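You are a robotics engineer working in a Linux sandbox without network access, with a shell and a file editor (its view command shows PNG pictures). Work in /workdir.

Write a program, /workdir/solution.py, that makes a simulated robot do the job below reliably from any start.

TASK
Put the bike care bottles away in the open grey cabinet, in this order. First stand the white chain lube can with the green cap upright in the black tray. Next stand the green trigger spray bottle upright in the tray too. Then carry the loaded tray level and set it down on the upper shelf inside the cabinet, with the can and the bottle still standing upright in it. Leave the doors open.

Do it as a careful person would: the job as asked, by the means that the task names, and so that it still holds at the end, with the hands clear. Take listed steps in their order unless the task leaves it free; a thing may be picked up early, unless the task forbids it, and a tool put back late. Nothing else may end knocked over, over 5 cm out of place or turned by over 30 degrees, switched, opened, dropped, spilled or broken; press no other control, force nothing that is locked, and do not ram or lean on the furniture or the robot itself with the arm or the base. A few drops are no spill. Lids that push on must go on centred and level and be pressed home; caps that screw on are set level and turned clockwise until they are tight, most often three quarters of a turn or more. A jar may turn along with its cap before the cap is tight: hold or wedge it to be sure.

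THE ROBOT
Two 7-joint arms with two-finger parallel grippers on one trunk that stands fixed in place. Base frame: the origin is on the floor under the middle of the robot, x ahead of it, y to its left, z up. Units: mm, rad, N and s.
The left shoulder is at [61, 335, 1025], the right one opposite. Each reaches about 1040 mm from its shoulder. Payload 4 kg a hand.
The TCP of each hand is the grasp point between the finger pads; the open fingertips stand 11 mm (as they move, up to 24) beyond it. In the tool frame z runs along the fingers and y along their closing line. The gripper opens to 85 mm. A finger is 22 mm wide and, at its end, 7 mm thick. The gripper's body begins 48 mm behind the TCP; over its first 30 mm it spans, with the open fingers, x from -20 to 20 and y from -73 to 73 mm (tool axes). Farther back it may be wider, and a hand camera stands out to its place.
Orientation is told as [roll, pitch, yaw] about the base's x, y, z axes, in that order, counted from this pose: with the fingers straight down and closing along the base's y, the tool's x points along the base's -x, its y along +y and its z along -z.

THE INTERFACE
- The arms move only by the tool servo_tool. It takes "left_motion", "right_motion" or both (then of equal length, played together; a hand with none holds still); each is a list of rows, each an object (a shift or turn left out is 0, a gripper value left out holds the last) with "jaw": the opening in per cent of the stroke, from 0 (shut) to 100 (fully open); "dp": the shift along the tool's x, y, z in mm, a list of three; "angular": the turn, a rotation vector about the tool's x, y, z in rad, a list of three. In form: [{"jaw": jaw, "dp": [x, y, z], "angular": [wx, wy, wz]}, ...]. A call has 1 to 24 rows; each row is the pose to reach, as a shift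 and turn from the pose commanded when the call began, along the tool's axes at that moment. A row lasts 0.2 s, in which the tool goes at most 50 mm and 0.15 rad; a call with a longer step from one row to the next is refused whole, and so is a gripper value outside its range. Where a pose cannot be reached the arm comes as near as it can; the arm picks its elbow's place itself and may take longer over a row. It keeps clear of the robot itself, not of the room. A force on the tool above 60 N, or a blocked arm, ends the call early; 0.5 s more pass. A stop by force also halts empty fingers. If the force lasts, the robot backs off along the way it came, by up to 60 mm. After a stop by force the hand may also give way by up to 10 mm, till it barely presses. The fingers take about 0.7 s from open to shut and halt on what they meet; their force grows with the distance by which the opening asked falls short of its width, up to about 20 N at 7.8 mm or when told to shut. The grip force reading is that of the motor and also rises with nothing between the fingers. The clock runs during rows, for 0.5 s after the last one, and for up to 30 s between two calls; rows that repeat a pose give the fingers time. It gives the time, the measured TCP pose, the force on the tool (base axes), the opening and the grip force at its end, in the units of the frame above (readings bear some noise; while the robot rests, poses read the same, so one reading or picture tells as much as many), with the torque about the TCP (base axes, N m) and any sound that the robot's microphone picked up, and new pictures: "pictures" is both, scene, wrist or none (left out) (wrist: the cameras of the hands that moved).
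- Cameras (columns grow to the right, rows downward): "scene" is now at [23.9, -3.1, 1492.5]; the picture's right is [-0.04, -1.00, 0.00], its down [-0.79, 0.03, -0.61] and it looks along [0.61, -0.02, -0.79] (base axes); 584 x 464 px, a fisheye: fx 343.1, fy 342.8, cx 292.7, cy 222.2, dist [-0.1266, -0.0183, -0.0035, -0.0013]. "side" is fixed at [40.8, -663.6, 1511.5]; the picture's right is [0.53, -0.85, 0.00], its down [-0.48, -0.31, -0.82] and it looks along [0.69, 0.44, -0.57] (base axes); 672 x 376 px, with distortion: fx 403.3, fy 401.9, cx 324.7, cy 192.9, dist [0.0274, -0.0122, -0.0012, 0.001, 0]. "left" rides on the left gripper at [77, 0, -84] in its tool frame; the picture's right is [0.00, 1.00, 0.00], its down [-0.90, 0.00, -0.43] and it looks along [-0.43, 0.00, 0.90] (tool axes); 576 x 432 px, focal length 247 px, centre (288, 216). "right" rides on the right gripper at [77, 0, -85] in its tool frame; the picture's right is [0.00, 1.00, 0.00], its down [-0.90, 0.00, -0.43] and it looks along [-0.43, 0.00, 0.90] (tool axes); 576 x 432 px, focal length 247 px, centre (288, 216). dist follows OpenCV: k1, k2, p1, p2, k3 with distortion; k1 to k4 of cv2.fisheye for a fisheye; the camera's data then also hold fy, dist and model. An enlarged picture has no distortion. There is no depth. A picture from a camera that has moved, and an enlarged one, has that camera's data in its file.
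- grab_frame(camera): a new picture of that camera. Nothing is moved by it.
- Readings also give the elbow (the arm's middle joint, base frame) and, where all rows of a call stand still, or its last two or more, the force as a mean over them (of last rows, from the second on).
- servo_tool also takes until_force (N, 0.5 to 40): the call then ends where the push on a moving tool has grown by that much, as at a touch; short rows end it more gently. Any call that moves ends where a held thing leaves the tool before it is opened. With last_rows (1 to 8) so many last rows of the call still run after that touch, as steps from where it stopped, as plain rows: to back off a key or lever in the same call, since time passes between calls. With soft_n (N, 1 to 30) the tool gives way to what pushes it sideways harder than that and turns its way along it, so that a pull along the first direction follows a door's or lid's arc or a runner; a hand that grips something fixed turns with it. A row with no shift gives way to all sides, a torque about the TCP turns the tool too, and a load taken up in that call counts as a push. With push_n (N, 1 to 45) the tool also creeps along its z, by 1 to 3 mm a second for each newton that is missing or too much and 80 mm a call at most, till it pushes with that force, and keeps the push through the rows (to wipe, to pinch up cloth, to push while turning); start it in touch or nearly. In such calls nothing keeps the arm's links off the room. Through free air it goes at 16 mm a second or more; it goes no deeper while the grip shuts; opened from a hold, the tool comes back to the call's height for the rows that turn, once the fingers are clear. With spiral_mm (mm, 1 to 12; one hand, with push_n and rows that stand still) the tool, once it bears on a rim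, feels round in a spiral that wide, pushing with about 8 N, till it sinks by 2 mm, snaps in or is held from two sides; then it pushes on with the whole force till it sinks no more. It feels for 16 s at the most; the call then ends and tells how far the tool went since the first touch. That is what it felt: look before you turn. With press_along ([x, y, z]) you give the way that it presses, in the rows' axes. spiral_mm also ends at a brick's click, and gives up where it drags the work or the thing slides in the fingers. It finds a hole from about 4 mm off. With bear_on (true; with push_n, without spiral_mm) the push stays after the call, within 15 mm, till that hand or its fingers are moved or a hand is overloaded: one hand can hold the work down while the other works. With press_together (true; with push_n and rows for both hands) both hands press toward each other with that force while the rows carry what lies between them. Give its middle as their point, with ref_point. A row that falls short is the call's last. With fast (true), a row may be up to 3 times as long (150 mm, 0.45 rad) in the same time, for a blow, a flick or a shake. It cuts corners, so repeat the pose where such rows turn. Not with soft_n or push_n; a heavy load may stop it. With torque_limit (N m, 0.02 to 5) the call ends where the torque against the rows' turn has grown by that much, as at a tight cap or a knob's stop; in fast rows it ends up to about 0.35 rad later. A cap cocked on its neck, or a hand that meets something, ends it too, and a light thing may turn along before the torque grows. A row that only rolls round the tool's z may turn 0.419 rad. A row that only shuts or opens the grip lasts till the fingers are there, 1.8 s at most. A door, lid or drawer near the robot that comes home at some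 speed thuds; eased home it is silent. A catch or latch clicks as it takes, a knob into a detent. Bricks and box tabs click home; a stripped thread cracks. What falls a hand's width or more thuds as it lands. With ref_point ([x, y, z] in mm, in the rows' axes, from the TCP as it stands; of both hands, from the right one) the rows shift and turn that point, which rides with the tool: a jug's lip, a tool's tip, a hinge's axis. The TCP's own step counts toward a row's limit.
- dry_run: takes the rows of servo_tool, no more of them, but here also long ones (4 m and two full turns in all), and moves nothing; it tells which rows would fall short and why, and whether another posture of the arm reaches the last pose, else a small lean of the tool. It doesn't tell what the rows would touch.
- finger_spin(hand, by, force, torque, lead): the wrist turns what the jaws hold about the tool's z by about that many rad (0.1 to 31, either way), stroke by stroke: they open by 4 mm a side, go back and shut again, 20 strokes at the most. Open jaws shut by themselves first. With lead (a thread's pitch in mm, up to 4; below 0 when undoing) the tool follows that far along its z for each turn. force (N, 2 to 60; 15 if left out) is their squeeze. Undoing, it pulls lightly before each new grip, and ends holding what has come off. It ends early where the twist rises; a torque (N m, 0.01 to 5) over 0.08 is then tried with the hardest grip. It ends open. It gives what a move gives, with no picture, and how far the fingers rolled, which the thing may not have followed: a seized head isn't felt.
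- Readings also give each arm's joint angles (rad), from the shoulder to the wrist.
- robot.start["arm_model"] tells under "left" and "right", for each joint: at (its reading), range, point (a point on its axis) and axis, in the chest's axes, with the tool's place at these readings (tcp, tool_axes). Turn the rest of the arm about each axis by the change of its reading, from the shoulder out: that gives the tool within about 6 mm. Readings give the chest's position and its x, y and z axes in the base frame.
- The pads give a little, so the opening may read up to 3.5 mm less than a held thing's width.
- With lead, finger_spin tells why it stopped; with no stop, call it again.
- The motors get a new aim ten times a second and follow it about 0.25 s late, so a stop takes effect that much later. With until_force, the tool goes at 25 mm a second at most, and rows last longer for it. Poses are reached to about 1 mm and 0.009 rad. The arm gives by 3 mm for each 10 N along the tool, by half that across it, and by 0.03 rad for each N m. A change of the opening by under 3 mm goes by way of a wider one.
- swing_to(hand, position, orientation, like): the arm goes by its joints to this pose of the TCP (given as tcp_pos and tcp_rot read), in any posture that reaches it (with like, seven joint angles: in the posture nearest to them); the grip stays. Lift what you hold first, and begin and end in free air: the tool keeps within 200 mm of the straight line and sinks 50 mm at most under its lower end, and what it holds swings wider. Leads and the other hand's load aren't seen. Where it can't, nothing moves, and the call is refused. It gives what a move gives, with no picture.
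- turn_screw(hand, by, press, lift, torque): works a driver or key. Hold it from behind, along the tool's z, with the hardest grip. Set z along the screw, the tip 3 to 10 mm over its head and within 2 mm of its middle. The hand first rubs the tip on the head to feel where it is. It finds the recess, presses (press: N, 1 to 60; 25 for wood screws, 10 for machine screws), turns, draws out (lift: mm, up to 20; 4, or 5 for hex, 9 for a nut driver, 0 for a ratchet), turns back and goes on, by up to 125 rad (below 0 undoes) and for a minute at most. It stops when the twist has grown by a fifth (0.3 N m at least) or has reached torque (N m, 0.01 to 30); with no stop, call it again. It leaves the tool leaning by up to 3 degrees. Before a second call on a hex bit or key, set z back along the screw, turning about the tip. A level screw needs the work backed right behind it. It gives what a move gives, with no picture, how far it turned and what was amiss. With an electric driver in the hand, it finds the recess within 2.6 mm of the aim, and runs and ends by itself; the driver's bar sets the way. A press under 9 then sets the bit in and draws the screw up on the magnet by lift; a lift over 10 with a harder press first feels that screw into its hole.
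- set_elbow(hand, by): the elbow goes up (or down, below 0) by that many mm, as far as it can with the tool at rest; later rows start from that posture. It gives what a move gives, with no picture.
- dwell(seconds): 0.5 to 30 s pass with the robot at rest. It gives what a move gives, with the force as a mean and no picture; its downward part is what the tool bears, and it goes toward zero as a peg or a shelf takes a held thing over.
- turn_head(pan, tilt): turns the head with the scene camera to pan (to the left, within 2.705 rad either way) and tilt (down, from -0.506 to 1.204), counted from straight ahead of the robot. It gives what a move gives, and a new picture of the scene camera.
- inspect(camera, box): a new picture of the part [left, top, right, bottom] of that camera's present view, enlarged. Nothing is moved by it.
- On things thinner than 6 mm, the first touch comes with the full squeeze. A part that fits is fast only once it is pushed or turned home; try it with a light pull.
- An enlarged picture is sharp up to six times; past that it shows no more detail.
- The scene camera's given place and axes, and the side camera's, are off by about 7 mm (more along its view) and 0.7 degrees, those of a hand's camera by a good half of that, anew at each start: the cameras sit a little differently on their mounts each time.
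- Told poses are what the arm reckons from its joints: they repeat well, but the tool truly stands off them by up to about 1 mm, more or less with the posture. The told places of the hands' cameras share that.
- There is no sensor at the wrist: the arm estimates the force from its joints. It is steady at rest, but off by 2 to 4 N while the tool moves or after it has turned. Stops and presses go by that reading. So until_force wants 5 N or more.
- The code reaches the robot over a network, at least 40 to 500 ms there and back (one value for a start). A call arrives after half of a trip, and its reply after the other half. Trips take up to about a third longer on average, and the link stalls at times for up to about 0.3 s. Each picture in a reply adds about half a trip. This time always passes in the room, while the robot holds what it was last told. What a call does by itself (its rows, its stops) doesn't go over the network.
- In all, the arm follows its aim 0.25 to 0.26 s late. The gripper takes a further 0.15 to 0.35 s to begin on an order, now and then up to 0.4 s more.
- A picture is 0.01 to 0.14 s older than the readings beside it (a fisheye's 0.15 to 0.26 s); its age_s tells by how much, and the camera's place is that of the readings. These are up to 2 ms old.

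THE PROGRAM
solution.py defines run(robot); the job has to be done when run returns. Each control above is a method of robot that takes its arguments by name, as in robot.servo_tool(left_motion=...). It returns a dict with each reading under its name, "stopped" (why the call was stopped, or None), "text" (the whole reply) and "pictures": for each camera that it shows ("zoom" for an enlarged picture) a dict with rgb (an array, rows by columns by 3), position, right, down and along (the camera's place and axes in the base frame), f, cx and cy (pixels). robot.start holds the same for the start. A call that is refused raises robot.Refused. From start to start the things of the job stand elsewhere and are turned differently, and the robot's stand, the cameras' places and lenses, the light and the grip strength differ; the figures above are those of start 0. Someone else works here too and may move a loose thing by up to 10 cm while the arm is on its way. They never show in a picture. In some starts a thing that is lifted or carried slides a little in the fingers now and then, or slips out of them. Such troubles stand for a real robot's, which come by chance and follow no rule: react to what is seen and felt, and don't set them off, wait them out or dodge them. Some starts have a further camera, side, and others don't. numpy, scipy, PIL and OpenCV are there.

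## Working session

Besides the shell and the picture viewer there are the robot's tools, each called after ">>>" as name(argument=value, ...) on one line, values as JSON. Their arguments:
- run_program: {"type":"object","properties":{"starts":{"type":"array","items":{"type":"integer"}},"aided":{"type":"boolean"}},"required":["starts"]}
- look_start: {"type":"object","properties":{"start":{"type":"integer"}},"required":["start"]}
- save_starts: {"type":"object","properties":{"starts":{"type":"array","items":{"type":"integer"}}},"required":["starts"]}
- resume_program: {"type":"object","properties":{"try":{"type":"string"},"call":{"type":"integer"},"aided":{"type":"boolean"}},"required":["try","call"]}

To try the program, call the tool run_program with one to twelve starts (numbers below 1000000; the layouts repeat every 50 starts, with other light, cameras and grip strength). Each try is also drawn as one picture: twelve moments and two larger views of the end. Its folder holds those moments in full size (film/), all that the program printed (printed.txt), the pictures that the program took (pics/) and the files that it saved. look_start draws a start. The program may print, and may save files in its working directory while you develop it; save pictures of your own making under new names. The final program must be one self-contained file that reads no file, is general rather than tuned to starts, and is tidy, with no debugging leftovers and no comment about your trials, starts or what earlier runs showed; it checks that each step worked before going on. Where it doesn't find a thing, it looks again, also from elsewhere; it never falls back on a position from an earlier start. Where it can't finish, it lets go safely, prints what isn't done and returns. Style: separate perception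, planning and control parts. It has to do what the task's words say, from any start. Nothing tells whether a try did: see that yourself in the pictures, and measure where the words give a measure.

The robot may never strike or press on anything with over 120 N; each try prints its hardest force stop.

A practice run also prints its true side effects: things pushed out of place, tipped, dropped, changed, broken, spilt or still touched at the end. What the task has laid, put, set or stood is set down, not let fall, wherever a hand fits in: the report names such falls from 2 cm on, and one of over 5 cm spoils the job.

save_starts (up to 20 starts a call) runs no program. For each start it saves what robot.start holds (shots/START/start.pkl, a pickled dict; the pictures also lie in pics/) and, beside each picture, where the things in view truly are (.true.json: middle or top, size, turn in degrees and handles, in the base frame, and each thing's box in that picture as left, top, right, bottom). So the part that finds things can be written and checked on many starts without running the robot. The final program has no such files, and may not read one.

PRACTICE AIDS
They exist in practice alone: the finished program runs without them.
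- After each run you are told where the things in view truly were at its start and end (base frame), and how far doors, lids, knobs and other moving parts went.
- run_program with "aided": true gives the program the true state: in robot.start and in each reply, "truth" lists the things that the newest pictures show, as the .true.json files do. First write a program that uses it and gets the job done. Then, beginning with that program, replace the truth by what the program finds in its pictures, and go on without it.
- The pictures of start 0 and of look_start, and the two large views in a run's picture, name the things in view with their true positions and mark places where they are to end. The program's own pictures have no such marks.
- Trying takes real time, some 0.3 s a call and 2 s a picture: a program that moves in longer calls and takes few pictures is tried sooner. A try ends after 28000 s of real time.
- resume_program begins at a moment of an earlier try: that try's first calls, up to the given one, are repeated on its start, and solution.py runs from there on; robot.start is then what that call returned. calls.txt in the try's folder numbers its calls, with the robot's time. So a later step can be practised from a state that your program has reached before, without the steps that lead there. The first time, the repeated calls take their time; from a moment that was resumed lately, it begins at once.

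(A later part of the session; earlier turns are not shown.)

```bash
cd /workdir && cat src/c_plan.py
```

```text
# ======================================================================================
# Planning
# ======================================================================================
# Every candidate motion gets a comfort: 1 where all clearances and joint limits have the room
# that is wished for, 0 where one of them has none.

LINK_ROOM, HAND_ROOM, JOINT_ROOM = 36.0, 16.0, 0.22
SHOULDER_LIMIT, TORQUE_ROOM = 34.0, 4.0                     # N m
GOOD, DECENT, FAIR = 0.85, 0.62, 0.35
TRAY_OPENING, WALL_THICK, CARRY_STANDOFF = 26.0, 8.0, 65.0
CARRY_SPLAY = 5.5 * DEG         # the hands lean outward beyond the walls, to stay clear of the load
CARRY_LIFT = 26.0
# The way down the cabinet's front: the x of the tray's far rim, and the height of its foot.
DESCENT = ((-22.0, TOP_Z + CARRY_LIFT), (-22.0, 825.0), (-4.0, 785.0), (-4.0, 625.0))
SHELF_PRISM = 1
EASY_POSTURE = {"left": np.array([-0.5, 0.5, -0.6, 1.7, 0.0, 0.4, 1.6]),     # elbow up and out, camera on top
                "right": np.array([0.5, 0.5, 0.6, 1.7, 0.0, 0.4, 1.6])}

Grips = namedtuple("Grips", "tools costs opening width standoff")   # tools: in the thing's frame
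Pick = namedtuple("Pick", "side joints grip")                       # joints: at the standoff
Route = namedtuple("Route", "poses comfort")                        # poses of the carried thing
Carry = namedtuple("Carry", "picks route")


def can_grips():
    """Round the can's body, below its cap."""
    azimuth, dip = grid(np.arange(0, 360, 15) * DEG, np.array([15, 26]) * DEG)
    tools = turn("z", azimuth) @ shift(-4, 0, 96) @ pointing(0, dip)
    return Grips(tools, 0 * dip, STROKE, 66.0, 95.0)


def bottle_grips():
    """On the bottle's broad sides, from either end or up to well off its long axis."""
    end, offset, dip = grid([0, np.pi], np.arange(-45, 46, 7.5) * DEG, np.array([10, 16, 23]) * DEG)
    tools = turn("z", end + offset) @ shift(-3, 0, 78) @ pointing(0, dip)
    body = hand_balls(60.0)[FINGER_BALLS:]
    room = prism_distance(carried(tools, body[:, :3]), thing_prisms("bottle", np.eye(4))[2:]) - body[:, 3]
    clear = room.min(-1) > 12                               # of the trigger and the nozzle
    return Grips(tools[clear], 0.6 * np.abs(offset[clear]), STROKE, 58.0, 105.0)


def wall_grips(wall, lean, splay=0.0, flip=0.0, along=0.0):
    """Pinching a wall of the tray; wall counts quarter turns from the one at +y."""
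    distance = np.where(np.asarray(wall) % 2, TRAY_WALL[0], TRAY_WALL[1])
    return (turn("z", wall * np.pi / 2) @ shift(along, distance, 24) @ turn("x", -WALL_SLOPE)
            @ turn("y", -lean) @ turn("x", -splay) @ pointing(0, np.pi / 2) @ turn("z", flip) @ shift(0, 0, -11))


def rim_grips():
    """One hand on any wall of the empty tray."""
    wall, lean, flip = grid(range(4), np.arange(-50, 51, 12.5) * DEG, [0, np.pi])
    return Grips(wall_grips(wall, lean, flip=flip), 0.05 * (wall % 2), 34.0, WALL_THICK, 75.0)


def carry_grips(side, balance):
    """One hand on each long wall, at the load's centre of mass, leaning toward -x."""
    lean = np.arange(16, 49, 4) * DEG
    if side == "left":
        tools = wall_grips(0, lean, CARRY_SPLAY, 0.0, balance)
    else:
        tools = wall_grips(2, -lean, CARRY_SPLAY, np.pi, -balance)
    return Grips(tools, 0.1 * np.abs(lean - 26 * DEG), TRAY_OPENING, WALL_THICK, CARRY_STANDOFF)


def either_way(tray):
    return tray @ turn("z", np.array([0, np.pi]))


def tray_extent(yaw):
    """How far the turned tray reaches along x."""
    return TRAY_HALF[0] * np.cos(yaw) + TRAY_HALF[1] * np.abs(np.sin(yaw))


def backed(tool, distance):
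    return tool @ shift(0, 0, -distance)


def sampled(poses, step=30.0, angle=0.1):
    """Closely spaced poses along the straight ways through a list of poses or stacks of them."""
    poses = np.broadcast_arrays(*poses)
    pieces = [poses[0][None]]
    for a, b in zip(poses, poses[1:]):
        distance, spin = gap(a, b)
        count = int(np.ceil(max(distance.max() / step, spin.max() / angle, 1)))
        pieces.append(between(a, b, np.arange(1, count + 1) / count))
    return np.concatenate(pieces)


def prism_distance(points, prisms):
    """The distance of each point (..., 3) from the nearest prism."""
    flat = points.reshape(-1, 3).T.astype(np.float32)
    nearest = np.full(flat.shape[1], np.inf, np.float32)
    for pose, half, radius in prisms:
        local = inverse(pose).astype(np.float32)
        over = np.abs(local[:3, :3] @ flat + local[:3, 3:]) - np.float32(half - [radius, radius, 0])[:, None]
        x, y, z = np.maximum(over, 0) ** 2
        nearest = np.minimum(nearest, np.maximum(np.sqrt(x + y) - np.float32(radius), 0) ** 2 + z)
    return np.sqrt(nearest).reshape(points.shape[:-1])


def ball_distance(points, centres, radii):
    """The distance of each point (..., P, 3) from the nearest of the balls (..., B, 3)."""
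    nearest = np.full(points.shape[:-1], np.inf)
    for i, radius in enumerate(radii):
        offset = points - centres[..., i, None, :]
        nearest = np.minimum(nearest, np.sqrt(np.einsum("...i,...i", offset, offset)) - radius)
    return nearest


GRIPS = {"can": can_grips(), "bottle": bottle_grips(), "tray": rim_grips()}
LIFT = {"can": 62.0, "bottle": 62.0, "tray": 14.0}          # how high over the top each is moved


class Planner:
    """Finds motions for one state of the robot and the room. It moves nothing."""

    def __init__(self, arms, joints, openings, things, clutter, seed):
        self.arms, self.joints, self.openings, self.seed = arms, joints, openings, seed
        self.things, self.clutter = things, clutter
        self.cabinet = things["cabinet"]
        base = np.eye(4)
        self.fixed = furniture_prisms(self.cabinet) + list(clutter) + [
            prism(base, (-95, 171), (-465, 465), (712, 741)),           # the robot's plate,
            prism(base, (-110, 110), (-110, 110), (0, 712), 110),       # its column,
            prism(base, (-85, -25), (-30, 30), (741, 1400), 30),        # its neck
            prism(base, (-140, 75), (-110, 110), (1400, 1580), 90)]     # and its head
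        self.posts = {side: prism(shift(*arm.shoulder[:2]), (-52, 52), (-52, 52), (741, 1075), 52)
                      for side, arm in arms.items()}

    def imagining(self, **things):
        """A planner for the same robot with some things standing elsewhere."""
        return Planner(self.arms, self.joints, self.openings, {**self.things, **things}, self.clutter, self.seed)

    # ---- judging postures and paths

    def loose_prisms(self, without=()):
        """The room that the loose things take up; one that is not found yet may be anywhere on the top."""
        if any(name not in self.things for name in WEIGHT):
            return [prism(self.cabinet, (0, TOP_DEPTH), (-TOP_HALF, TOP_HALF), (TOP_Z, TOP_Z + BOTTLE_HEIGHT))]
        return [p for name in WEIGHT if name not in without for p in thing_prisms(name, self.things[name])]

    def comfort(self, side, joints, opening, without=(), alone=False, berth=0.0):
        """Comfort of each posture.

        without names the things that are in hand. alone means that the other arm shares their weight and is
        checked elsewhere. berth is extra room to keep from the loose things.
        """
        arm, other = self.arms[side], SIDES[side == "left"]
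        centres, radii = arm.balls(joints, opening)
        room = np.minimum(prism_distance(centres, self.fixed + [self.posts[other]]),
                          prism_distance(centres, self.loose_prisms(without)) - berth)
        outer = centres[..., UPPER_ARM_BALLS + 4:, :]
        room[..., UPPER_ARM_BALLS + 4:] = np.minimum(room[..., UPPER_ARM_BALLS + 4:], np.minimum(
            prism_distance(outer, [self.posts[side]]), ball_distance(outer, centres[..., :4:2, :], radii[:4:2])))
        if not alone:
            far_centres, far_radii = self.arms[other].balls(self.joints[other], self.openings[other])
            room = np.minimum(room, ball_distance(centres, far_centres[::2], far_radii[::2] + 12))
        wished = np.where(np.arange(len(radii)) < len(LINK_BALLS) - 2, LINK_ROOM, HAND_ROOM)
        ratios = (room - radii) / wished
        ratios[..., len(LINK_BALLS):len(LINK_BALLS) + 2] += 0.6         # fingertips work close to things
        load = sum(WEIGHT[name] for name in without) / (2 if alone else 1)
        strength = (SHOULDER_LIMIT - arm.shoulder_torque(joints, load)) / TORQUE_ROOM
        return np.minimum(np.minimum(ratios.min(-1), arm.slack(joints) / JOINT_ROOM), np.minimum(strength, 1.0))

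    def reach_comfort(self, side, tools):
        """A quick upper bound on the comfort at tool poses, from where the wrist has to be."""
        arm = self.arms[side]
        wrist = arm.wrist_reach(tools)
        reach = length(wrist)
        forearm = np.stack([wrist, wrist - 55 * unit(wrist)]) + arm.shoulder
        room = np.minimum(*prism_distance(forearm, self.fixed)) - 48
        return np.minimum(np.minimum((reach - 243) / 65, (731 - reach) / 18), np.minimum(room / LINK_ROOM, 1.0))

    def load_comfort(self, name, poses, prisms):
        balls = thing_balls(name)
        room = prism_distance(carried(poses, balls[:, :3]), prisms) - balls[:, 3]
        return np.minimum(room.min(-1) / HAND_ROOM, 1.0)

    def trace(self, side, joints, tools):
        """The postures that servoing through the tool poses (T, N) leads to, and which ones get through."""
        path, through = [], np.ones(len(joints), bool)
        for tool in tools:
            following, met = self.arms[side].track(joints, tool, 2)
            through &= met & (np.abs(following - joints).max(-1) < 0.4)
            path.append(joints := following)
        return np.array(path), through

    def follow(self, side, joints, tools, opening, without=(), alone=False):
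        """The joint paths along tool poses (T, N), and the least comfort on each."""
        path, through = self.trace(side, joints, tools)
        comfort = np.full(len(joints), -1.0)
        if through.any():
            comfort[through] = self.comfort(side, path[:, through], opening, without, alone).min(0)
        return path, comfort

    def effort(self, side, joints):
        """A small cost for postures far from the present one or the easy one, or with the upper arm upright."""
        far = np.abs(joints - self.joints[side]) + np.abs(joints - EASY_POSTURE[side])
        return 0.012 * far.sum(-1) + np.maximum(0.2 - np.abs(joints[..., 1]), 0)

    # ---- moving an empty hand

    def transit(self, side, goal):
        """Postures to swing through on the way to a goal posture, or None."""
        arm, start, opening = self.arms[side], self.joints[side], self.openings[side]
        rng = np.random.default_rng(self.seed)
        for berth, stops, spread, count in ((45, 0, 0.0, 1), (45, 1, 0.25, 120), (45, 1, 0.6, 200), (20, 1, 0.4, 200),
                                            (20, 2, 0.5, 300), (0, 1, 0.5, 300), (0, 2, 0.5, 400), (0, 2, 0.9, 400)):
            ends = self.comfort(side, np.array([start, goal]), opening, berth=berth)
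            corners = np.linspace(start, goal, stops + 2)[:, None] + np.zeros((count, 7))
            corners[1:-1] += rng.normal(0, spread, (stops, count, 7))
            corners[1:-1] = np.clip(corners[1:-1], arm.low + 0.3, arm.high - 0.3)
            corners = corners[:, np.argsort(length(np.diff(corners, axis=0)).sum(0))]
            for steps in (6, 50):
                path = np.concatenate([np.linspace(a, b, steps) for a, b in zip(corners, corners[1:])])
                from_ends = np.stack([length(path - start), length(path - goal)], -1)
                needed = np.minimum((ends - 0.1 + (1.5 + berth / 10) * from_ends).min(-1), 0.98)
                clear = (self.comfort(side, path, opening, berth=berth) >= needed).all(0)
                corners = corners[:, clear][:, :24]
                if not clear.any():
                    break
            else:
                return list(corners[1:, 0])
        return None

    def legs(self, side, way):
        """A transit cut into legs that get shorter toward its end, to look again after each."""
        corners = np.array([self.joints[side], *way])
        marks = np.linspace(0, len(way), 40 * len(way) + 1)
        path = np.array([np.interp(marks, np.arange(len(corners)), column) for column in corners.T]).T
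        steps = length(np.diff(origin(self.arms[side].forward(path)[0]), axis=0))
        left = np.append(np.cumsum(steps[::-1])[::-1], 0)
        cuts = [np.argmax(left < rest) for rest in (230, 110) if left[0] > rest + 70]
        kept = np.union1d(np.flatnonzero(marks % 1 == 0)[1:], cuts).astype(int)
        return [list(leg) for leg in np.split(path[kept], np.searchsorted(kept, cuts) + 1) if len(leg)]

    def retreat(self, side):
        """The tool pose to which a straight move takes the hand farthest from everything, or None."""
        arm, joints, opening = self.arms[side], self.joints[side], self.openings[side]
        tool = arm.forward(joints)[0]
        back, up, aside = grid([0, 60, 120, 180], [0, 50, 100], [-50, 0, 50])
        ends = self.cabinet @ shift(-back, aside, up) @ inverse(self.cabinet) @ tool
        path, through = self.trace(side, np.tile(joints, (len(ends), 1)), sampled([tool, ends], 20.0))
        comfort = self.comfort(side, path, opening)
        safe = through & (comfort.min(0) >= np.minimum(comfort[0] - 0.05, GOOD))
        score = self.comfort(side, path[-1], opening, berth=60.0) - (back + up + np.abs(aside)) / 2000
        return ends[np.where(safe, score, -np.inf).argmax()] if safe.any() else None

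    def way_to_lookout(self, side, rise=0.0):
        """The transit to a place beside the head, from which the hand's camera sees the top, or None."""
        out, bearing, height = grid([380, 440, 500], np.arange(25, 71, 15) * DEG, rise + np.array([1230, 1300, 1370]))
        middle = origin(self.cabinet @ shift(200, 0, TOP_Z))
        azimuth = np.arctan2(middle[1], middle[0]) + (bearing if side == "left" else -bearing)
        places = origin(turn("z", azimuth) @ shift(out + 120 * np.sin(bearing), 0, height))
        view = unit(middle - places)
        aims = pointing(np.arctan2(view[:, 1], view[:, 0]), -np.arcsin(view[:, 2]) - 0.2)
        index, joints = self.arms[side].postures(from_parts(places, aims[:, :3, :3]))
        comfort = self.comfort(side, joints, STROKE)
        score = comfort - self.effort(side, joints) - 0.4 * np.abs(bearing[index] - 50 * DEG)
        ways = (self.transit(side, joints[i]) for i in best_first(score, 4) if comfort[i] > FAIR)
        return next(filter(None, ways), None)

    # ---- picking a thing up and putting it down

    def approaches(self, side, name, grips, without=(), alone=False):
        """All ways into the grips: (grip's index, joints at the standoff, joints in the grip, comfort)."""
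        tools = self.things[name] @ grips.tools
        usable = np.flatnonzero(self.reach_comfort(side, tools) > FAIR)
        index, ready = self.arms[side].postures(backed(tools[usable], grips.standoff))
        comfort = self.comfort(side, ready, grips.opening, without, alone)
        index, ready, comfort = usable[index][comfort > FAIR], ready[comfort > FAIR], comfort[comfort > FAIR]
        if not len(index):
            return index, ready, ready, comfort
        way_in = sampled([backed(tools[index], grips.standoff), tools[index]])
        path, on_way = self.follow(side, ready, way_in, grips.opening, (name, *without), alone)
        comfort = np.minimum(comfort, on_way)
        return tuple(a[comfort > FAIR] for a in (index, ready, path[-1], comfort))

    def hover_poses(self, name, goals, detour):
        """The thing's poses from start to goals, lifted above the top, with a detour to the side."""
        start = self.things[name]
        first, last = at_height(start, TOP_Z + LIFT[name]), at_height(goals, TOP_Z + LIFT[name])
        before = last
        if name == "bottle" and length(origin(first) - origin(last)).min() > 40:    # it comes in toward the can
            away = (origin(goals) - origin(self.things["can"])) * [1, 1, 0]
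            before = from_parts(origin(last) + unit(away) * np.clip(110 - length(away), 0, 30)[:, None],
                                last[..., :3, :3])
        sideways = np.cross(unit(origin(before) - origin(first)), [0, 0, 1]) * detour
        middle = shift(*np.moveaxis(sideways, -1, 0)) @ between(first, before, [0.2, 0.8])
        return np.broadcast_arrays(start, first, *middle, before, last, goals)

    def routes(self, side, name, joints, holds, goals, detour):
        """Comfort of carrying the thing from each hold to the goal beside it, and of letting go there."""
        poses, grips = self.hover_poses(name, goals, detour), GRIPS[name]
        comfort = self.reach_comfort(side, np.array(poses) @ holds).min(0)
        around = self.loose_prisms([name]) + self.fixed[2:5]
        comfort = np.minimum(comfort, self.load_comfort(name, sampled(poses[1:-2], 20, 0.3), around).min(0) + 0.2)
        live = np.flatnonzero(comfort > FAIR)
        if len(live):
            tools = sampled([pose[live] @ holds[live] for pose in poses])
            path, on_way = self.follow(side, joints[live], tools, grips.width, [name])
            way_out = sampled([tools[-1], backed(tools[-1], grips.standoff)])
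            _, leaving = self.follow(side, path[-1], way_out, grips.opening, [name])
            comfort[live] = np.minimum(comfort[live], np.minimum(on_way, leaving))
        return np.array(poses), comfort

    def best_route(self, side, name, joints, holds, goals, costs):
        """The best of the paired holds and goals: (its index, its route, its score), or None."""
        best = None
        costs = costs + 0.04 * gap(self.things[name], goals)[1]
        for detour in (0, 70, -70, 140, -140, 220, -220):
            poses, comfort = self.routes(side, name, joints, holds, goals, detour)
            score = np.where(comfort > FAIR, comfort - costs - abs(detour) / 2000, -np.inf)
            i = score.argmax()
            if comfort[i] > FAIR and (best is None or score[i] > best[2]):
                best = i, Route(list(poses[:, i]), comfort[i]), score[i]
            if best and best[1].comfort > GOOD:
                break
        return best

    def transfer(self, name, goals):
        """The best pick from which the thing can be put at one of the goals: (pick, route), or None."""
        grips, options = GRIPS[name], []
        for side in SIDES:
            index, ready, holding, comfort = self.approaches(side, name, grips)
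            costs = grips.costs[index] + self.effort(side, ready) + 1 - comfort
            pick, goal = grid(np.arange(len(index)), np.arange(len(goals)))
            costs = costs[pick]
            bound = self.reach_comfort(side, raised(goals[goal], LIFT[name]) @ grips.tools[index[pick]])
            spin = gap(self.things[name], goals)[1][goal]
            variety = 0.15 * np.random.default_rng(self.seed).random(len(pick))
            keep = best_first(bound - costs - 0.04 * spin - variety, 260)
            keep = keep[bound[keep] > FAIR]
            pick, goal = pick[keep], goal[keep]
            found = len(keep) and self.best_route(side, name, holding[pick], grips.tools[index[pick]],
                                                  goals[goal], costs[keep])
            if found:
                i, route, score = pick[found[0]], found[1], found[2]
                options.append((score, Pick(side, ready[i], grips.tools[index[i]]),
                                route._replace(comfort=min(route.comfort, comfort[i]))))
        return max(options, key=lambda option: option[0])[1:] if options else None

    def onward(self, side, name, hold, goals):
        """The route for a thing that is already in the hand, or None."""
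        count = len(goals)
        found = self.best_route(side, name, np.tile(self.joints[side], (count, 1)), np.tile(hold, (count, 1, 1)),
                                goals, np.zeros(count))
        return found and found[1]

    def up_to_rim(self, name, path):
        """The path as far as the last pose beside the tray, or all of it if it starts there."""
        over = np.abs(origin(inverse(self.things["tray"]) @ path)[:, :2]) - TRAY_HALF
        beside = length(np.maximum(over, 0)) > 55
        if name == "tray" or beside.all() or not beside.any():
            return path
        last = np.flatnonzero(beside)[-1]
        return path if gap(path[0], path[last])[0] < 25 else path[:last + 1]

    # ---- carrying the tray in both hands

    def balance(self):
        """The x of the loaded tray's centre of mass, in its own frame."""
        places = [origin(inverse(self.things["tray"]) @ self.things[name])[0] for name in WEIGHT]
        return np.average(places, weights=list(WEIGHT.values()))

    def tray_ways(self, grips):
        """Likely ways for the tray down the cabinet's front and onto the shelf, the best first."""
        y, yaw = grid(np.arange(-200, 261, 20), np.arange(-45, 46, 15) * DEG)
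        descents = np.array([placed(x - tray_extent(yaw), y, z, yaw) for x, z in DESCENT])
        descents, down = self.promising(descents, grips, 0.25 * np.abs(yaw))
        inset, y, yaw = grid([0, 8], np.arange(-220, 221, 15), np.array([-20, -10, 0, 10, 20, 30, 45]) * DEG)
        x = SHELF_FRONT + inset + tray_extent(yaw)
        entries = np.array([placed(-40, y, SHELF_Z + CARRY_LIFT + 8, yaw), placed(x, y, SHELF_Z + CARRY_LIFT, yaw),
                            placed(x, y, SHELF_Z, yaw)])
        entries, inward = self.promising(entries, grips, 0.25 * np.abs(yaw) + 0.1 * (inset == 0))
        first, second = grid(np.arange(descents.shape[1]), np.arange(entries.shape[1]))
        ways = np.concatenate([descents[:, first], entries[:, second]])
        comfort = np.minimum(down[first], inward[second]).max(-1).min(-1)
        distance, spin = gap(descents[-1, first], entries[0, second])
        score = comfort - distance / 2500 - 0.1 * spin + 0.03 * np.random.default_rng(self.seed).random(len(comfort))
        return [list(ways[:, i]) for i in best_first(score, 200) if comfort[i] > 0]

    def promising(self, stretches, grips, costs):
        """The best of some stretches (T, N) of the tray's way, and a rating for each hand's every grip."""
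        stretches = self.cabinet @ stretches
        trays = sampled(list(stretches), 70.0)
        around = [p for i, p in enumerate(self.fixed) if i != SHELF_PRISM]
        fit = np.minimum(self.load_comfort("tray", trays, around).min(0) + 0.4, 1.0)
        reach = np.stack([self.reach_comfort(side, trays[:, :, None] @ grips[side].tools).min(0)
                          for side in SIDES], 1)
        rating = np.minimum(reach, fit[:, None, None]) - costs[:, None, None]
        keep = best_first(rating.max(-1).min(-1) + 0.5 * rating.mean(-1).min(-1), 50)
        return stretches[:, keep], rating[keep]

    def carry(self, attempts=24, enough=GOOD):
        """Both hands' picks and the tray's route to the shelf, or None."""
        start, load = self.things["tray"], ("can", "bottle")
        grips = {side: carry_grips(side, self.balance()) for side in SIDES}
        entries = {side: self.approaches(side, "tray", grips[side], load, alone=True) for side in SIDES}
        if not all(len(entry[0]) for entry in entries.values()):
            return None
        best = None
        for way in self.tray_ways(grips)[:attempts]:
            poses = [start, raised(start, CARRY_LIFT), *way]
            found = self.paired(poses, grips, entries)
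            if found and (best is None or found.route.comfort > best.route.comfort):
                best = found
            if best and best.route.comfort > enough:
                break
        return best

    def paired(self, poses, grips, entries):
        """The pair of picks that takes the tray through the poses most comfortably, or None."""
        trays, tracks = sampled(poses), {}
        for side in SIDES:
            index, ready, holding, comfort = entries[side]
            tools = trays[:, None] @ grips[side].tools[index]
            tools = np.concatenate([tools, sampled([tools[-1], backed(tools[-1], grips[side].standoff)])[1:]])
            path, on_way = self.follow(side, holding, tools, grips[side].opening, WEIGHT, alone=True)
            comfort = np.minimum(np.minimum(comfort, on_way), self.links_comfort(side, path[:len(trays)], trays))
            score = comfort - grips[side].costs[index] - 0.5 * self.effort(side, ready)
            keep = [i for i in best_first(score, 8) if comfort[i] > FAIR]
            if not keep:
                return None
            tracks[side] = keep, comfort[keep], score[keep], self.arms[side].balls(path[:, keep], grips[side].opening)
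        (_, left_comfort, left_score, (left, radii)), (_, right_comfort, right_score, (right, _)) = tracks.values()
        left, right = np.broadcast_arrays(left[:, :, None], right[:, None])
        apart = np.minimum((ball_distance(left, right, radii) - radii).min((0, -1)) / LINK_ROOM, 1.0)
        comfort = np.minimum(np.minimum.outer(left_comfort, right_comfort), apart)
        pair = np.unravel_index((comfort + 0.5 * np.add.outer(left_score, right_score)).argmax(), comfort.shape)
        if comfort[pair] <= FAIR:
            return None
        picks = {}
        for side, k in zip(SIDES, pair):
            i = tracks[side][0][k]
            picks[side] = Pick(side, entries[side][1][i], grips[side].tools[entries[side][0][i]])
        return Carry(picks, Route(poses, comfort[pair]))

    def links_comfort(self, side, path, trays):
        """How well the arm's links keep clear of what stands in the tray, along joint paths (T, N)."""
        centres, radii = self.arms[side].balls(path, TRAY_OPENING)
        links = slice(len(LINK_BALLS) - 2)
        as_at_start = carried((self.things["tray"] @ inverse(trays))[:, None], centres[..., links, :])
        return (prism_distance(as_at_start, self.loose_prisms(["tray"])) - radii[links]).min((0, -1)) / LINK_ROOM

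    # ---- where the tray is loaded

    def loading_places(self):
        """Tray poses near the front of the top, the most promising first, and no two much alike."""
        x, y, yaw = grid(np.arange(105, 266, 20), np.arange(-160, 241, 20), np.arange(-30, 46, 15) * DEG)
        places = np.concatenate([self.things["tray"][None], self.cabinet @ placed(x, y, TOP_Z, yaw)])
        local = inverse(self.cabinet) @ places
        balls = thing_balls("tray")
        room = (prism_distance(carried(places, balls[:, :3]), self.loose_prisms(["tray"])) - balls[:, 3]).min(-1)
        distance, spin = gap(self.things["tray"], places)
        reach = np.min([self.reach_comfort(side, raised(places, CARRY_LIFT)[:, None] @ carry_grips(side, 0.0).tools[2:6])
                        for side in SIDES], (0, 2))
        score = (np.minimum(room / 50, reach) - 0.25 * np.abs(yaw_of(local)) - origin(local)[:, 0] / 1000
                 - np.abs(origin(local)[:, 1] - 50) / 1200 - distance / 4000 - 0.03 * spin)
        score[0] += 0.35
        usable = (room > 22) & (reach > FAIR)
        while usable.any():
            place = places[np.where(usable, score, -np.inf).argmax()]
            distance, spin = gap(place, places)
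            usable &= distance + 150 * spin > 55
            yield place

    def seats(self, name):
        """The poses in which the can may stand in the tray's far half, or the bottle before it."""
        tray = self.things["tray"]
        if name == "can":
            return tray @ placed(CAN_SEAT, 0, TRAY_FLOOR, np.arange(0, 360, 15) * DEG)
        can_front = origin(inverse(tray) @ self.things["can"])[0] - CAN_RADIUS
        return tray @ placed((can_front - FLOOR_HALF[0]) / 2, 0, TRAY_FLOOR, np.array([0, np.pi]))

    def loading_place(self):
        """The best tray pose found from which the rest of the job can be done, or None."""
        rated = []
        for place in itertools.islice(self.loading_places(), 10):
            rated.append((self.rate_place(place), place))
            if rated[-1][0] > DECENT:
                break
        comfort, place = max(rated, key=lambda pair: pair[0], default=(0, None))
        return place if comfort > FAIR else None

    def rate_place(self, place):
        """The least comfort of bringing the tray to a place, loading it there and gripping it."""
        planner, comfort = self, 1.0
        for name in ("tray", "can", "bottle"):
            goals = either_way(place) if name == "tray" else planner.seats(name)
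            if name != "tray" or not np.allclose(place, self.things["tray"]):
                plan = planner.transfer(name, goals)
                if not plan:
                    return 0.0
                comfort = min(comfort, plan[1].comfort)
            planner = planner.imagining(**{name: goals[0]})
        carry = planner.carry(12, min(comfort, DECENT))
        return min(comfort, carry.route.comfort) if carry else 0.0
```

```bash
cd /workdir && cat src/d_control.py src/e_job.py
```

```text
# ======================================================================================
# Control
# ======================================================================================

BRISK, STEADY, GENTLE, CREEP = 40.0, 24.0, 12.0, 2.5        # mm in one row of the servo
TURN_PER_MM, MAX_ROWS = 0.0035, 24
TOUCH_FORCE = 6.0


def eased(count):
    """Fractions of a move for this many rows, which begin and end slowly."""
    row = np.arange(count)
    speed = np.minimum(np.minimum(row + 1, count - row) / 3, 1)
    return np.cumsum(speed) / speed.sum()


class Driver:
    """Moves the robot and keeps its latest readings."""

    def __init__(self, robot):
        self.robot = robot
        self.readings = dict(robot.start)
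        self.arms = {side: Arm(robot.start, side) for side in SIDES}

    def call(self, control, **arguments):
        reply = getattr(self.robot, control)(**arguments)
        self.readings.update(reply)
        return reply

    def pose(self, side):
        rotation = Rotation.from_euler("xyz", self.readings[f"{side}_tcp_rot"]).as_matrix()
        return from_parts(self.readings[f"{side}_tcp_pos"], rotation @ TOOL_DOWN)

    def joints(self, side):
        return np.array(self.readings[f"{side}_joint angles"])

    def opening(self, side):
        return float(np.clip(self.readings[f"{side}_grip_width"], 0, STROKE))

    def loads(self, sides):
        """The downward force on each of these hands, at rest."""
        self.call("dwell", seconds=0.6)
        return np.array([-self.readings[f"{side}_contact_force"][2] for side in sides])

    def set_jaws(self, openings):
        """Open or shut the hands; an opening of 0 grips with the full force."""
        self.call("servo_tool", **{f"{side}_motion": [{"jaw": min(100 * opening / STROKE, 100.0)}]
                                   for side, opening in openings.items()})

    def rows(self, side, poses):
        steps = inverse(self.pose(side)) @ poses
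        return [{"dp": move.tolist(), "angular": spin.tolist()}
                for move, spin in zip(origin(steps), rotation_vector(steps))]

    def glide(self, paths, pace, until_force=None):
        """Servo the hands together through their tool poses. Tells whether a force stopped them."""
        poses = np.stack([[self.pose(side), *path] for side, path in paths.items()], 1)
        distance, spin = gap(poses[:-1], poses[1:])
        marks = np.append(0, np.cumsum(np.maximum(distance, spin / TURN_PER_MM).max(1) / pace + 1e-6))
        calls = int(np.ceil(marks[-1] / (MAX_ROWS - 2)))
        share = marks[-1] / calls
        guard = {"until_force": until_force} if until_force else {}
        for done in range(calls):
            places = np.interp((done + eased(int(np.ceil(share)) + 2)) * share, marks, np.arange(len(marks)))
            pieces = np.minimum(places.astype(int), len(marks) - 2)
            stops = np.array([between(poses[i], poses[i + 1], place - i) for i, place in zip(pieces, places)])
            motions = {f"{side}_motion": self.rows(side, stops[:, k]) for k, side in enumerate(paths)}
            stopped = self.call("servo_tool", **motions, **guard)["stopped"]
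            if stopped and until_force:
                return True
            missed = max(gap(self.pose(side), stops[-1, k])[0] for k, side in enumerate(paths))
            if stopped or missed > 12:
                raise Setback(f"a move ended {missed:.0f} mm short ({stopped})")
        return False

    def swing(self, side, postures):
        """Go by the joints through these postures, in pieces along which the tool stays near a line."""
        arm = self.arms[side]
        pending = list(postures)
        while pending:
            start, goal = self.joints(side), pending[0]
            tools = arm.forward(np.linspace(start, goal, 12))[0]
            bow = origin(tools) - np.linspace(origin(tools[0]), origin(tools[-1]), 12)
            if length(bow).max() < 70 and bow[:, 2].min() > -20 and self.swing_once(side, tools[-1], goal):
                pending.pop(0)
            elif length(goal - start) > 0.3 and len(pending) < 12:
                pending.insert(0, (start + goal) / 2)
            else:
                raise Setback("the arm finds no way to swing")

    def swing_once(self, side, tool, joints):
        orientation = Rotation.from_matrix(tool[:3, :3] @ TOOL_DOWN).as_euler("xyz")
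        try:
            reply = self.call("swing_to", hand=side, position=origin(tool).tolist(),
                              orientation=orientation.tolist(), like=joints.tolist())
        except self.robot.Refused:
            return False
        if reply["stopped"] or length(self.joints(side) - joints) > 0.5:
            raise Setback(f"a swing went astray ({reply['stopped']}) {self.joints(side)} {joints}")
        return True
# ======================================================================================
# The job
# ======================================================================================

MAX_STEPS, MAX_TRIES = 14, 6
TEST_LIFT = 28.0
HELD_WIDTH = {"can": (58, 71), "bottle": (42, 76), "tray": (1.2, 15)}
HIGHEST_HOLD = {"can": 116.0, "bottle": 98.0, "tray": 43.0}     # the TCP's height on a thing that has slid


class Job:
    """Looks, takes the next step that is due, and looks again, until all is done."""

    def __init__(self, robot):
        self.driver = Driver(robot)
        self.sight = Sight(self.driver)
        self.things = self.sight.things
        self.place = None               # where the tray is to be loaded
        self.parked, self.holding = set(), set()
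        self.setbacks = 0

    def planner(self):
        return Planner(self.driver.arms, {side: self.driver.joints(side) for side in SIDES},
                       {side: self.driver.opening(side) for side in SIDES},
                       dict(self.things), self.sight.clutter, self.setbacks)

    # ---- how things stand

    def in_tray(self, name):
        """Whether a thing stands upright on the tray's floor."""
        if name not in self.things or "tray" not in self.things:
            return False
        local = inverse(self.things["tray"]) @ self.things[name]
        return tilt_of(local) < 9 * DEG and (np.abs(origin(local) - [0, 0, TRAY_FLOOR]) < [66, 54, 12]).all()

    def seated(self, name):
        """Whether it also leaves room there for the other thing and for the hands."""
        local = inverse(self.things["tray"]) @ self.things[name]
        x, y, _ = origin(local)
        if name == "can":
            return self.in_tray(name) and x > CAN_SEAT - 9 and abs(y) < 20
        return self.in_tray(name) and x < -20 and abs(y) < 7.5 and abs(wrapped(yaw_of(local), np.pi)) < 20 * DEG

    def shelved(self):
        if "tray" not in self.things:
            return False
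        x, y, z = origin(inverse(self.things["cabinet"]) @ self.things["tray"])
        return x > SHELF_FRONT + 60 and abs(y) < SHELF_HALF and abs(z - SHELF_Z) < 15

    def undone(self):
        steps = [(self.in_tray("can"), "the can does not stand in the tray"),
                 (self.in_tray("bottle"), "the bottle does not stand in the tray"),
                 (self.shelved(), "the tray is not on the shelf")]
        return [words for done, words in steps if not done]

    # ---- the steps

    def do(self):
        self.sight.find_cabinet()
        for _ in range(MAX_STEPS):
            try:
                self.survey()
                self.next_step()
            except Setback as setback:
                print(f"Setback: {setback}.")
                self.setbacks += 1
                self.let_go()
            if self.shelved():
                return self.withdraw()
        raise Failure("too many steps went wrong")

    def next_step(self):
        tray_empty = not (self.in_tray("can") or self.in_tray("bottle"))
        if tray_empty and not self.tray_in_place():
            self.place = self.planner().loading_place()
            if self.place is None:
                raise Failure("there is no place at which the tray can be loaded")
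            if not self.tray_in_place():
                return self.move("tray", lambda: either_way(self.place))
        for name in ("can", "bottle"):
            if not self.seated(name):
                return self.move(name, lambda: self.planner().seats(name))
        self.carry_tray()

    def tray_in_place(self):
        if self.place is None:
            return False
        step = inverse(self.place) @ self.things["tray"]
        return length(origin(step)) < 14 and abs(wrapped(yaw_of(step), np.pi)) < 6 * DEG

    def survey(self):
        """Take the hands out of the way and find every thing, from other places if need be."""
        for attempt, rise in enumerate((0.0, 130.0, -70.0)):
            for side in SIDES:
                self.park(side, rise)
            self.sight.aim_head(attempt)
            missing = self.sight.look(SIDES)
            if not missing:
                return self.sight.find_clutter()
            self.parked.clear()
        raise Failure(f"the {' and the '.join(missing)} cannot be found")

    def park(self, side, rise=0.0):
        if side in self.parked:
            return
        self.step_back(side)
        self.driver.set_jaws({side: STROKE})
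        way = self.planner().way_to_lookout(side, rise)
        if way is None:
            raise Setback(f"the {side} hand has no clear way back")
        self.driver.swing(side, way)
        self.parked.add(side)

    def step_back(self, side):
        clear = self.planner().retreat(side)
        if clear is not None and gap(self.driver.pose(side), clear)[0] > 10:
            self.driver.glide({side: [clear]}, STEADY)

    def travel(self, pick, opening):
        """Swing a hand to its pick's standoff. False if something has been moved meanwhile."""
        side, before = pick.side, dict(self.things)
        self.parked.discard(side)
        if abs(self.driver.opening(side) - opening) > 3:
            self.driver.set_jaws({side: opening})
        way = self.planner().transit(side, pick.joints)
        if way is None:
            raise Setback(f"the {side} hand has no clear way there")
        for leg in self.planner().legs(side, way):
            self.driver.swing(side, leg)
            self.sight.look([side])
            if any(shifted(before[name], self.things[name]) for name in WEIGHT):
                print("Something has been moved; planning anew.")
                return False
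        return True

    # ---- one thing in one hand

    def move(self, name, goals):
        """Pick a thing up and stand it at one of the poses that goals() gives."""
        plan = self.planner().transfer(name, goals())
        if not plan:
            raise Setback(f"no grip is found by which to move the {name}")
        pick, grips = plan[0], GRIPS[name]
        if not self.travel(pick, grips.opening):
            return
        self.driver.glide({pick.side: [backed(self.things[name] @ pick.grip, grips.standoff)]}, STEADY)
        hold = self.take(name, pick)
        for _ in range(MAX_TRIES):
            hold = self.bring(name, pick.side, hold, goals)
            hold, standing = self.lower(name, pick.side, hold)
            if standing:
                return self.release([pick.side], grips.opening, grips.standoff)
        raise Setback(f"the {name} does not come to stand")

    def take(self, name, pick):
        """Grip a thing and lift it a little; returns the tool's pose in the thing's frame."""
        side, driver = pick.side, self.driver
        for _ in range(MAX_TRIES):
            driver.glide({side: [self.things[name] @ pick.grip]}, GENTLE)
            self.grip(name, [side])
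            hold = inverse(self.things[name]) @ driver.pose(side)
            driver.glide({side: [raised(driver.pose(side), min(TEST_LIFT, LIFT[name]))]}, GENTLE)
            hold = self.seen_hold(name, side, hold)
            if origin(hold)[2] < origin(pick.grip)[2] + 10 and self.holds(name, side):
                return hold
            print(f"The {name} slid in the fingers; gripping it again.")
            self.touch_down([side], self.things[name][2, 3] - TOP_Z)
            self.open_hands({side: GRIPS[name].opening})
            self.sight.look([side])
        raise Setback(f"the {name} keeps sliding in the fingers")

    def grip(self, name, sides):
        self.driver.set_jaws(dict.fromkeys(sides, 0.0))
        if not all(self.holds(name, side) for side in sides):
            raise Setback(f"the fingers missed the {name}")
        self.holding.update(sides)

    def holds(self, name, side):
        narrowest, widest = HELD_WIDTH[name]
        return narrowest < self.driver.opening(side) < widest

    def seen_hold(self, name, side, hold):
        """The hold as the cameras now see it."""
        self.things[name] = self.driver.pose(side) @ inverse(hold)
        if name in self.sight.look([side], held=[name]):
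            raise Setback(f"the {name} is not seen in the hand")
        return inverse(self.things[name]) @ self.driver.pose(side)

    def bring(self, name, side, hold, goals):
        """Take the held thing to above its goal, checking the hold before the tray's rim and at the end."""
        for _ in range(MAX_TRIES):
            route = self.planner().onward(side, name, hold, goals())
            if not route:
                raise Setback(f"there is no way on with the {name}")
            distance, spin = gap(self.things[name], route.poses[-2])
            if distance < 2.5 and spin < 2.5 * DEG:
                return hold
            path = self.planner().up_to_rim(name, sampled(route.poses[:-1], 15.0))
            self.driver.glide({side: path @ hold}, STEADY)
            hold = self.seen_hold(name, side, hold)
            above_goal = length(origin(self.things[name]) - origin(route.poses[-1])) < LIFT[name] + 5
            if origin(hold)[2] > HIGHEST_HOLD[name] or not self.holds(name, side):
                if above_goal:
                    return hold
                raise Setback(f"the {name} is slipping out of the fingers")
        return hold

    def lower(self, name, side, hold):
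        """Lower the held thing till it touches; returns the hold, and whether the thing stands."""
        ground = TOP_Z + (TRAY_FLOOR if name != "tray" else 0.0)
        self.touch_down([side], self.things[name][2, 3] - ground)
        hold = self.seen_hold(name, side, hold)
        return hold, self.things[name][2, 3] < ground + 7 and tilt_of(self.things[name]) < 8 * DEG

    def touch_down(self, sides, expected):
        """Lower these hands till the load bears, which is expected after so many mm."""
        goals = {side: [raised(self.driver.pose(side), -max(expected, 0) - 12)] for side in sides}
        return self.driver.glide(goals, CREEP, TOUCH_FORCE)

    def open_hands(self, openings):
        self.driver.set_jaws(openings)
        self.holding -= set(openings)

    def release(self, sides, opening, standoff):
        self.open_hands(dict.fromkeys(sides, opening))
        self.driver.glide({side: [backed(self.driver.pose(side), standoff)] for side in sides}, GENTLE)

    # ---- the loaded tray in both hands

    def carry_tray(self):
        carry = self.planner().carry()
        if not carry:
            raise Setback("no way is found for the tray")
        if not all(self.travel(carry.picks[side], TRAY_OPENING) for side in SIDES):
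            return
        holds = self.take_tray(carry.picks)
        load = {name: inverse(self.things["tray"]) @ self.things[name] for name in WEIGHT}
        trays = sampled([at_height(self.things["tray"], TOP_Z + CARRY_LIFT), *carry.route.poses[2:-1]])
        self.driver.glide({side: trays @ holds[side] for side in SIDES}, STEADY)
        self.touch_down(SIDES, CARRY_LIFT)
        self.things.update({name: carry.route.poses[-1] @ local for name, local in load.items()})
        self.release(SIDES, TRAY_OPENING, CARRY_STANDOFF)

    def take_tray(self, picks):
        """Pinch the tray's walls and lift it clear; returns each tool's pose in the tray's frame."""
        driver = self.driver
        driver.glide({side: [backed(self.things["tray"] @ picks[side].grip, CARRY_STANDOFF)] for side in SIDES}, STEADY)
        for _ in range(MAX_TRIES):
            before = dict(self.things)
            driver.glide({side: [before["tray"] @ picks[side].grip] for side in SIDES}, GENTLE)
            self.grip("tray", SIDES)
            holds = {side: inverse(before["tray"]) @ driver.pose(side) for side in SIDES}
            driver.glide({side: [raised(driver.pose(side), CARRY_LIFT)] for side in SIDES}, GENTLE)
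            self.things.update({name: raised(before[name], CARRY_LIFT) for name in WEIGHT})
            self.sight.look(SIDES, held=WEIGHT)
            height = self.things["tray"][2, 3] - TOP_Z
            if height > CARRY_LIFT - 5 and all(self.holds("tray", side) for side in SIDES):
                return holds
            print("The tray slid in the fingers; gripping it again.")
            self.touch_down(SIDES, height)
            self.open_hands(dict.fromkeys(SIDES, TRAY_OPENING))
            self.things.update(before)
            self.sight.look(SIDES)
        raise Setback("the tray keeps sliding in the fingers")

    # ---- ending

    def withdraw(self):
        """Check the tray on the shelf, and take both hands out of the cabinet."""
        self.sight.look(SIDES)
        for side in SIDES:
            self.step_back(side)

    def let_go(self):
        """Set down whatever is held where it is, and open the hands."""
        sides = [side for side in SIDES if side in self.holding]
        if sides:
            self.touch_down(sides, LIFT["can"])
        for side in set(SIDES) - self.parked:
            self.open_hands({side: min(self.driver.opening(side) + 30, STROKE)})


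def shifted(before, after):
    distance, spin = gap(before, after)
    return distance > 14 or spin > 12 * DEG


def run(robot):
    job = Job(robot)
    try:
        job.do()
    except Failure as failure:
        print(f"Stopping: {failure}.")
    undone = job.undone()
    print(f"Not done: {'; '.join(undone)}." if undone else "The loaded tray stands on the upper shelf.")
```

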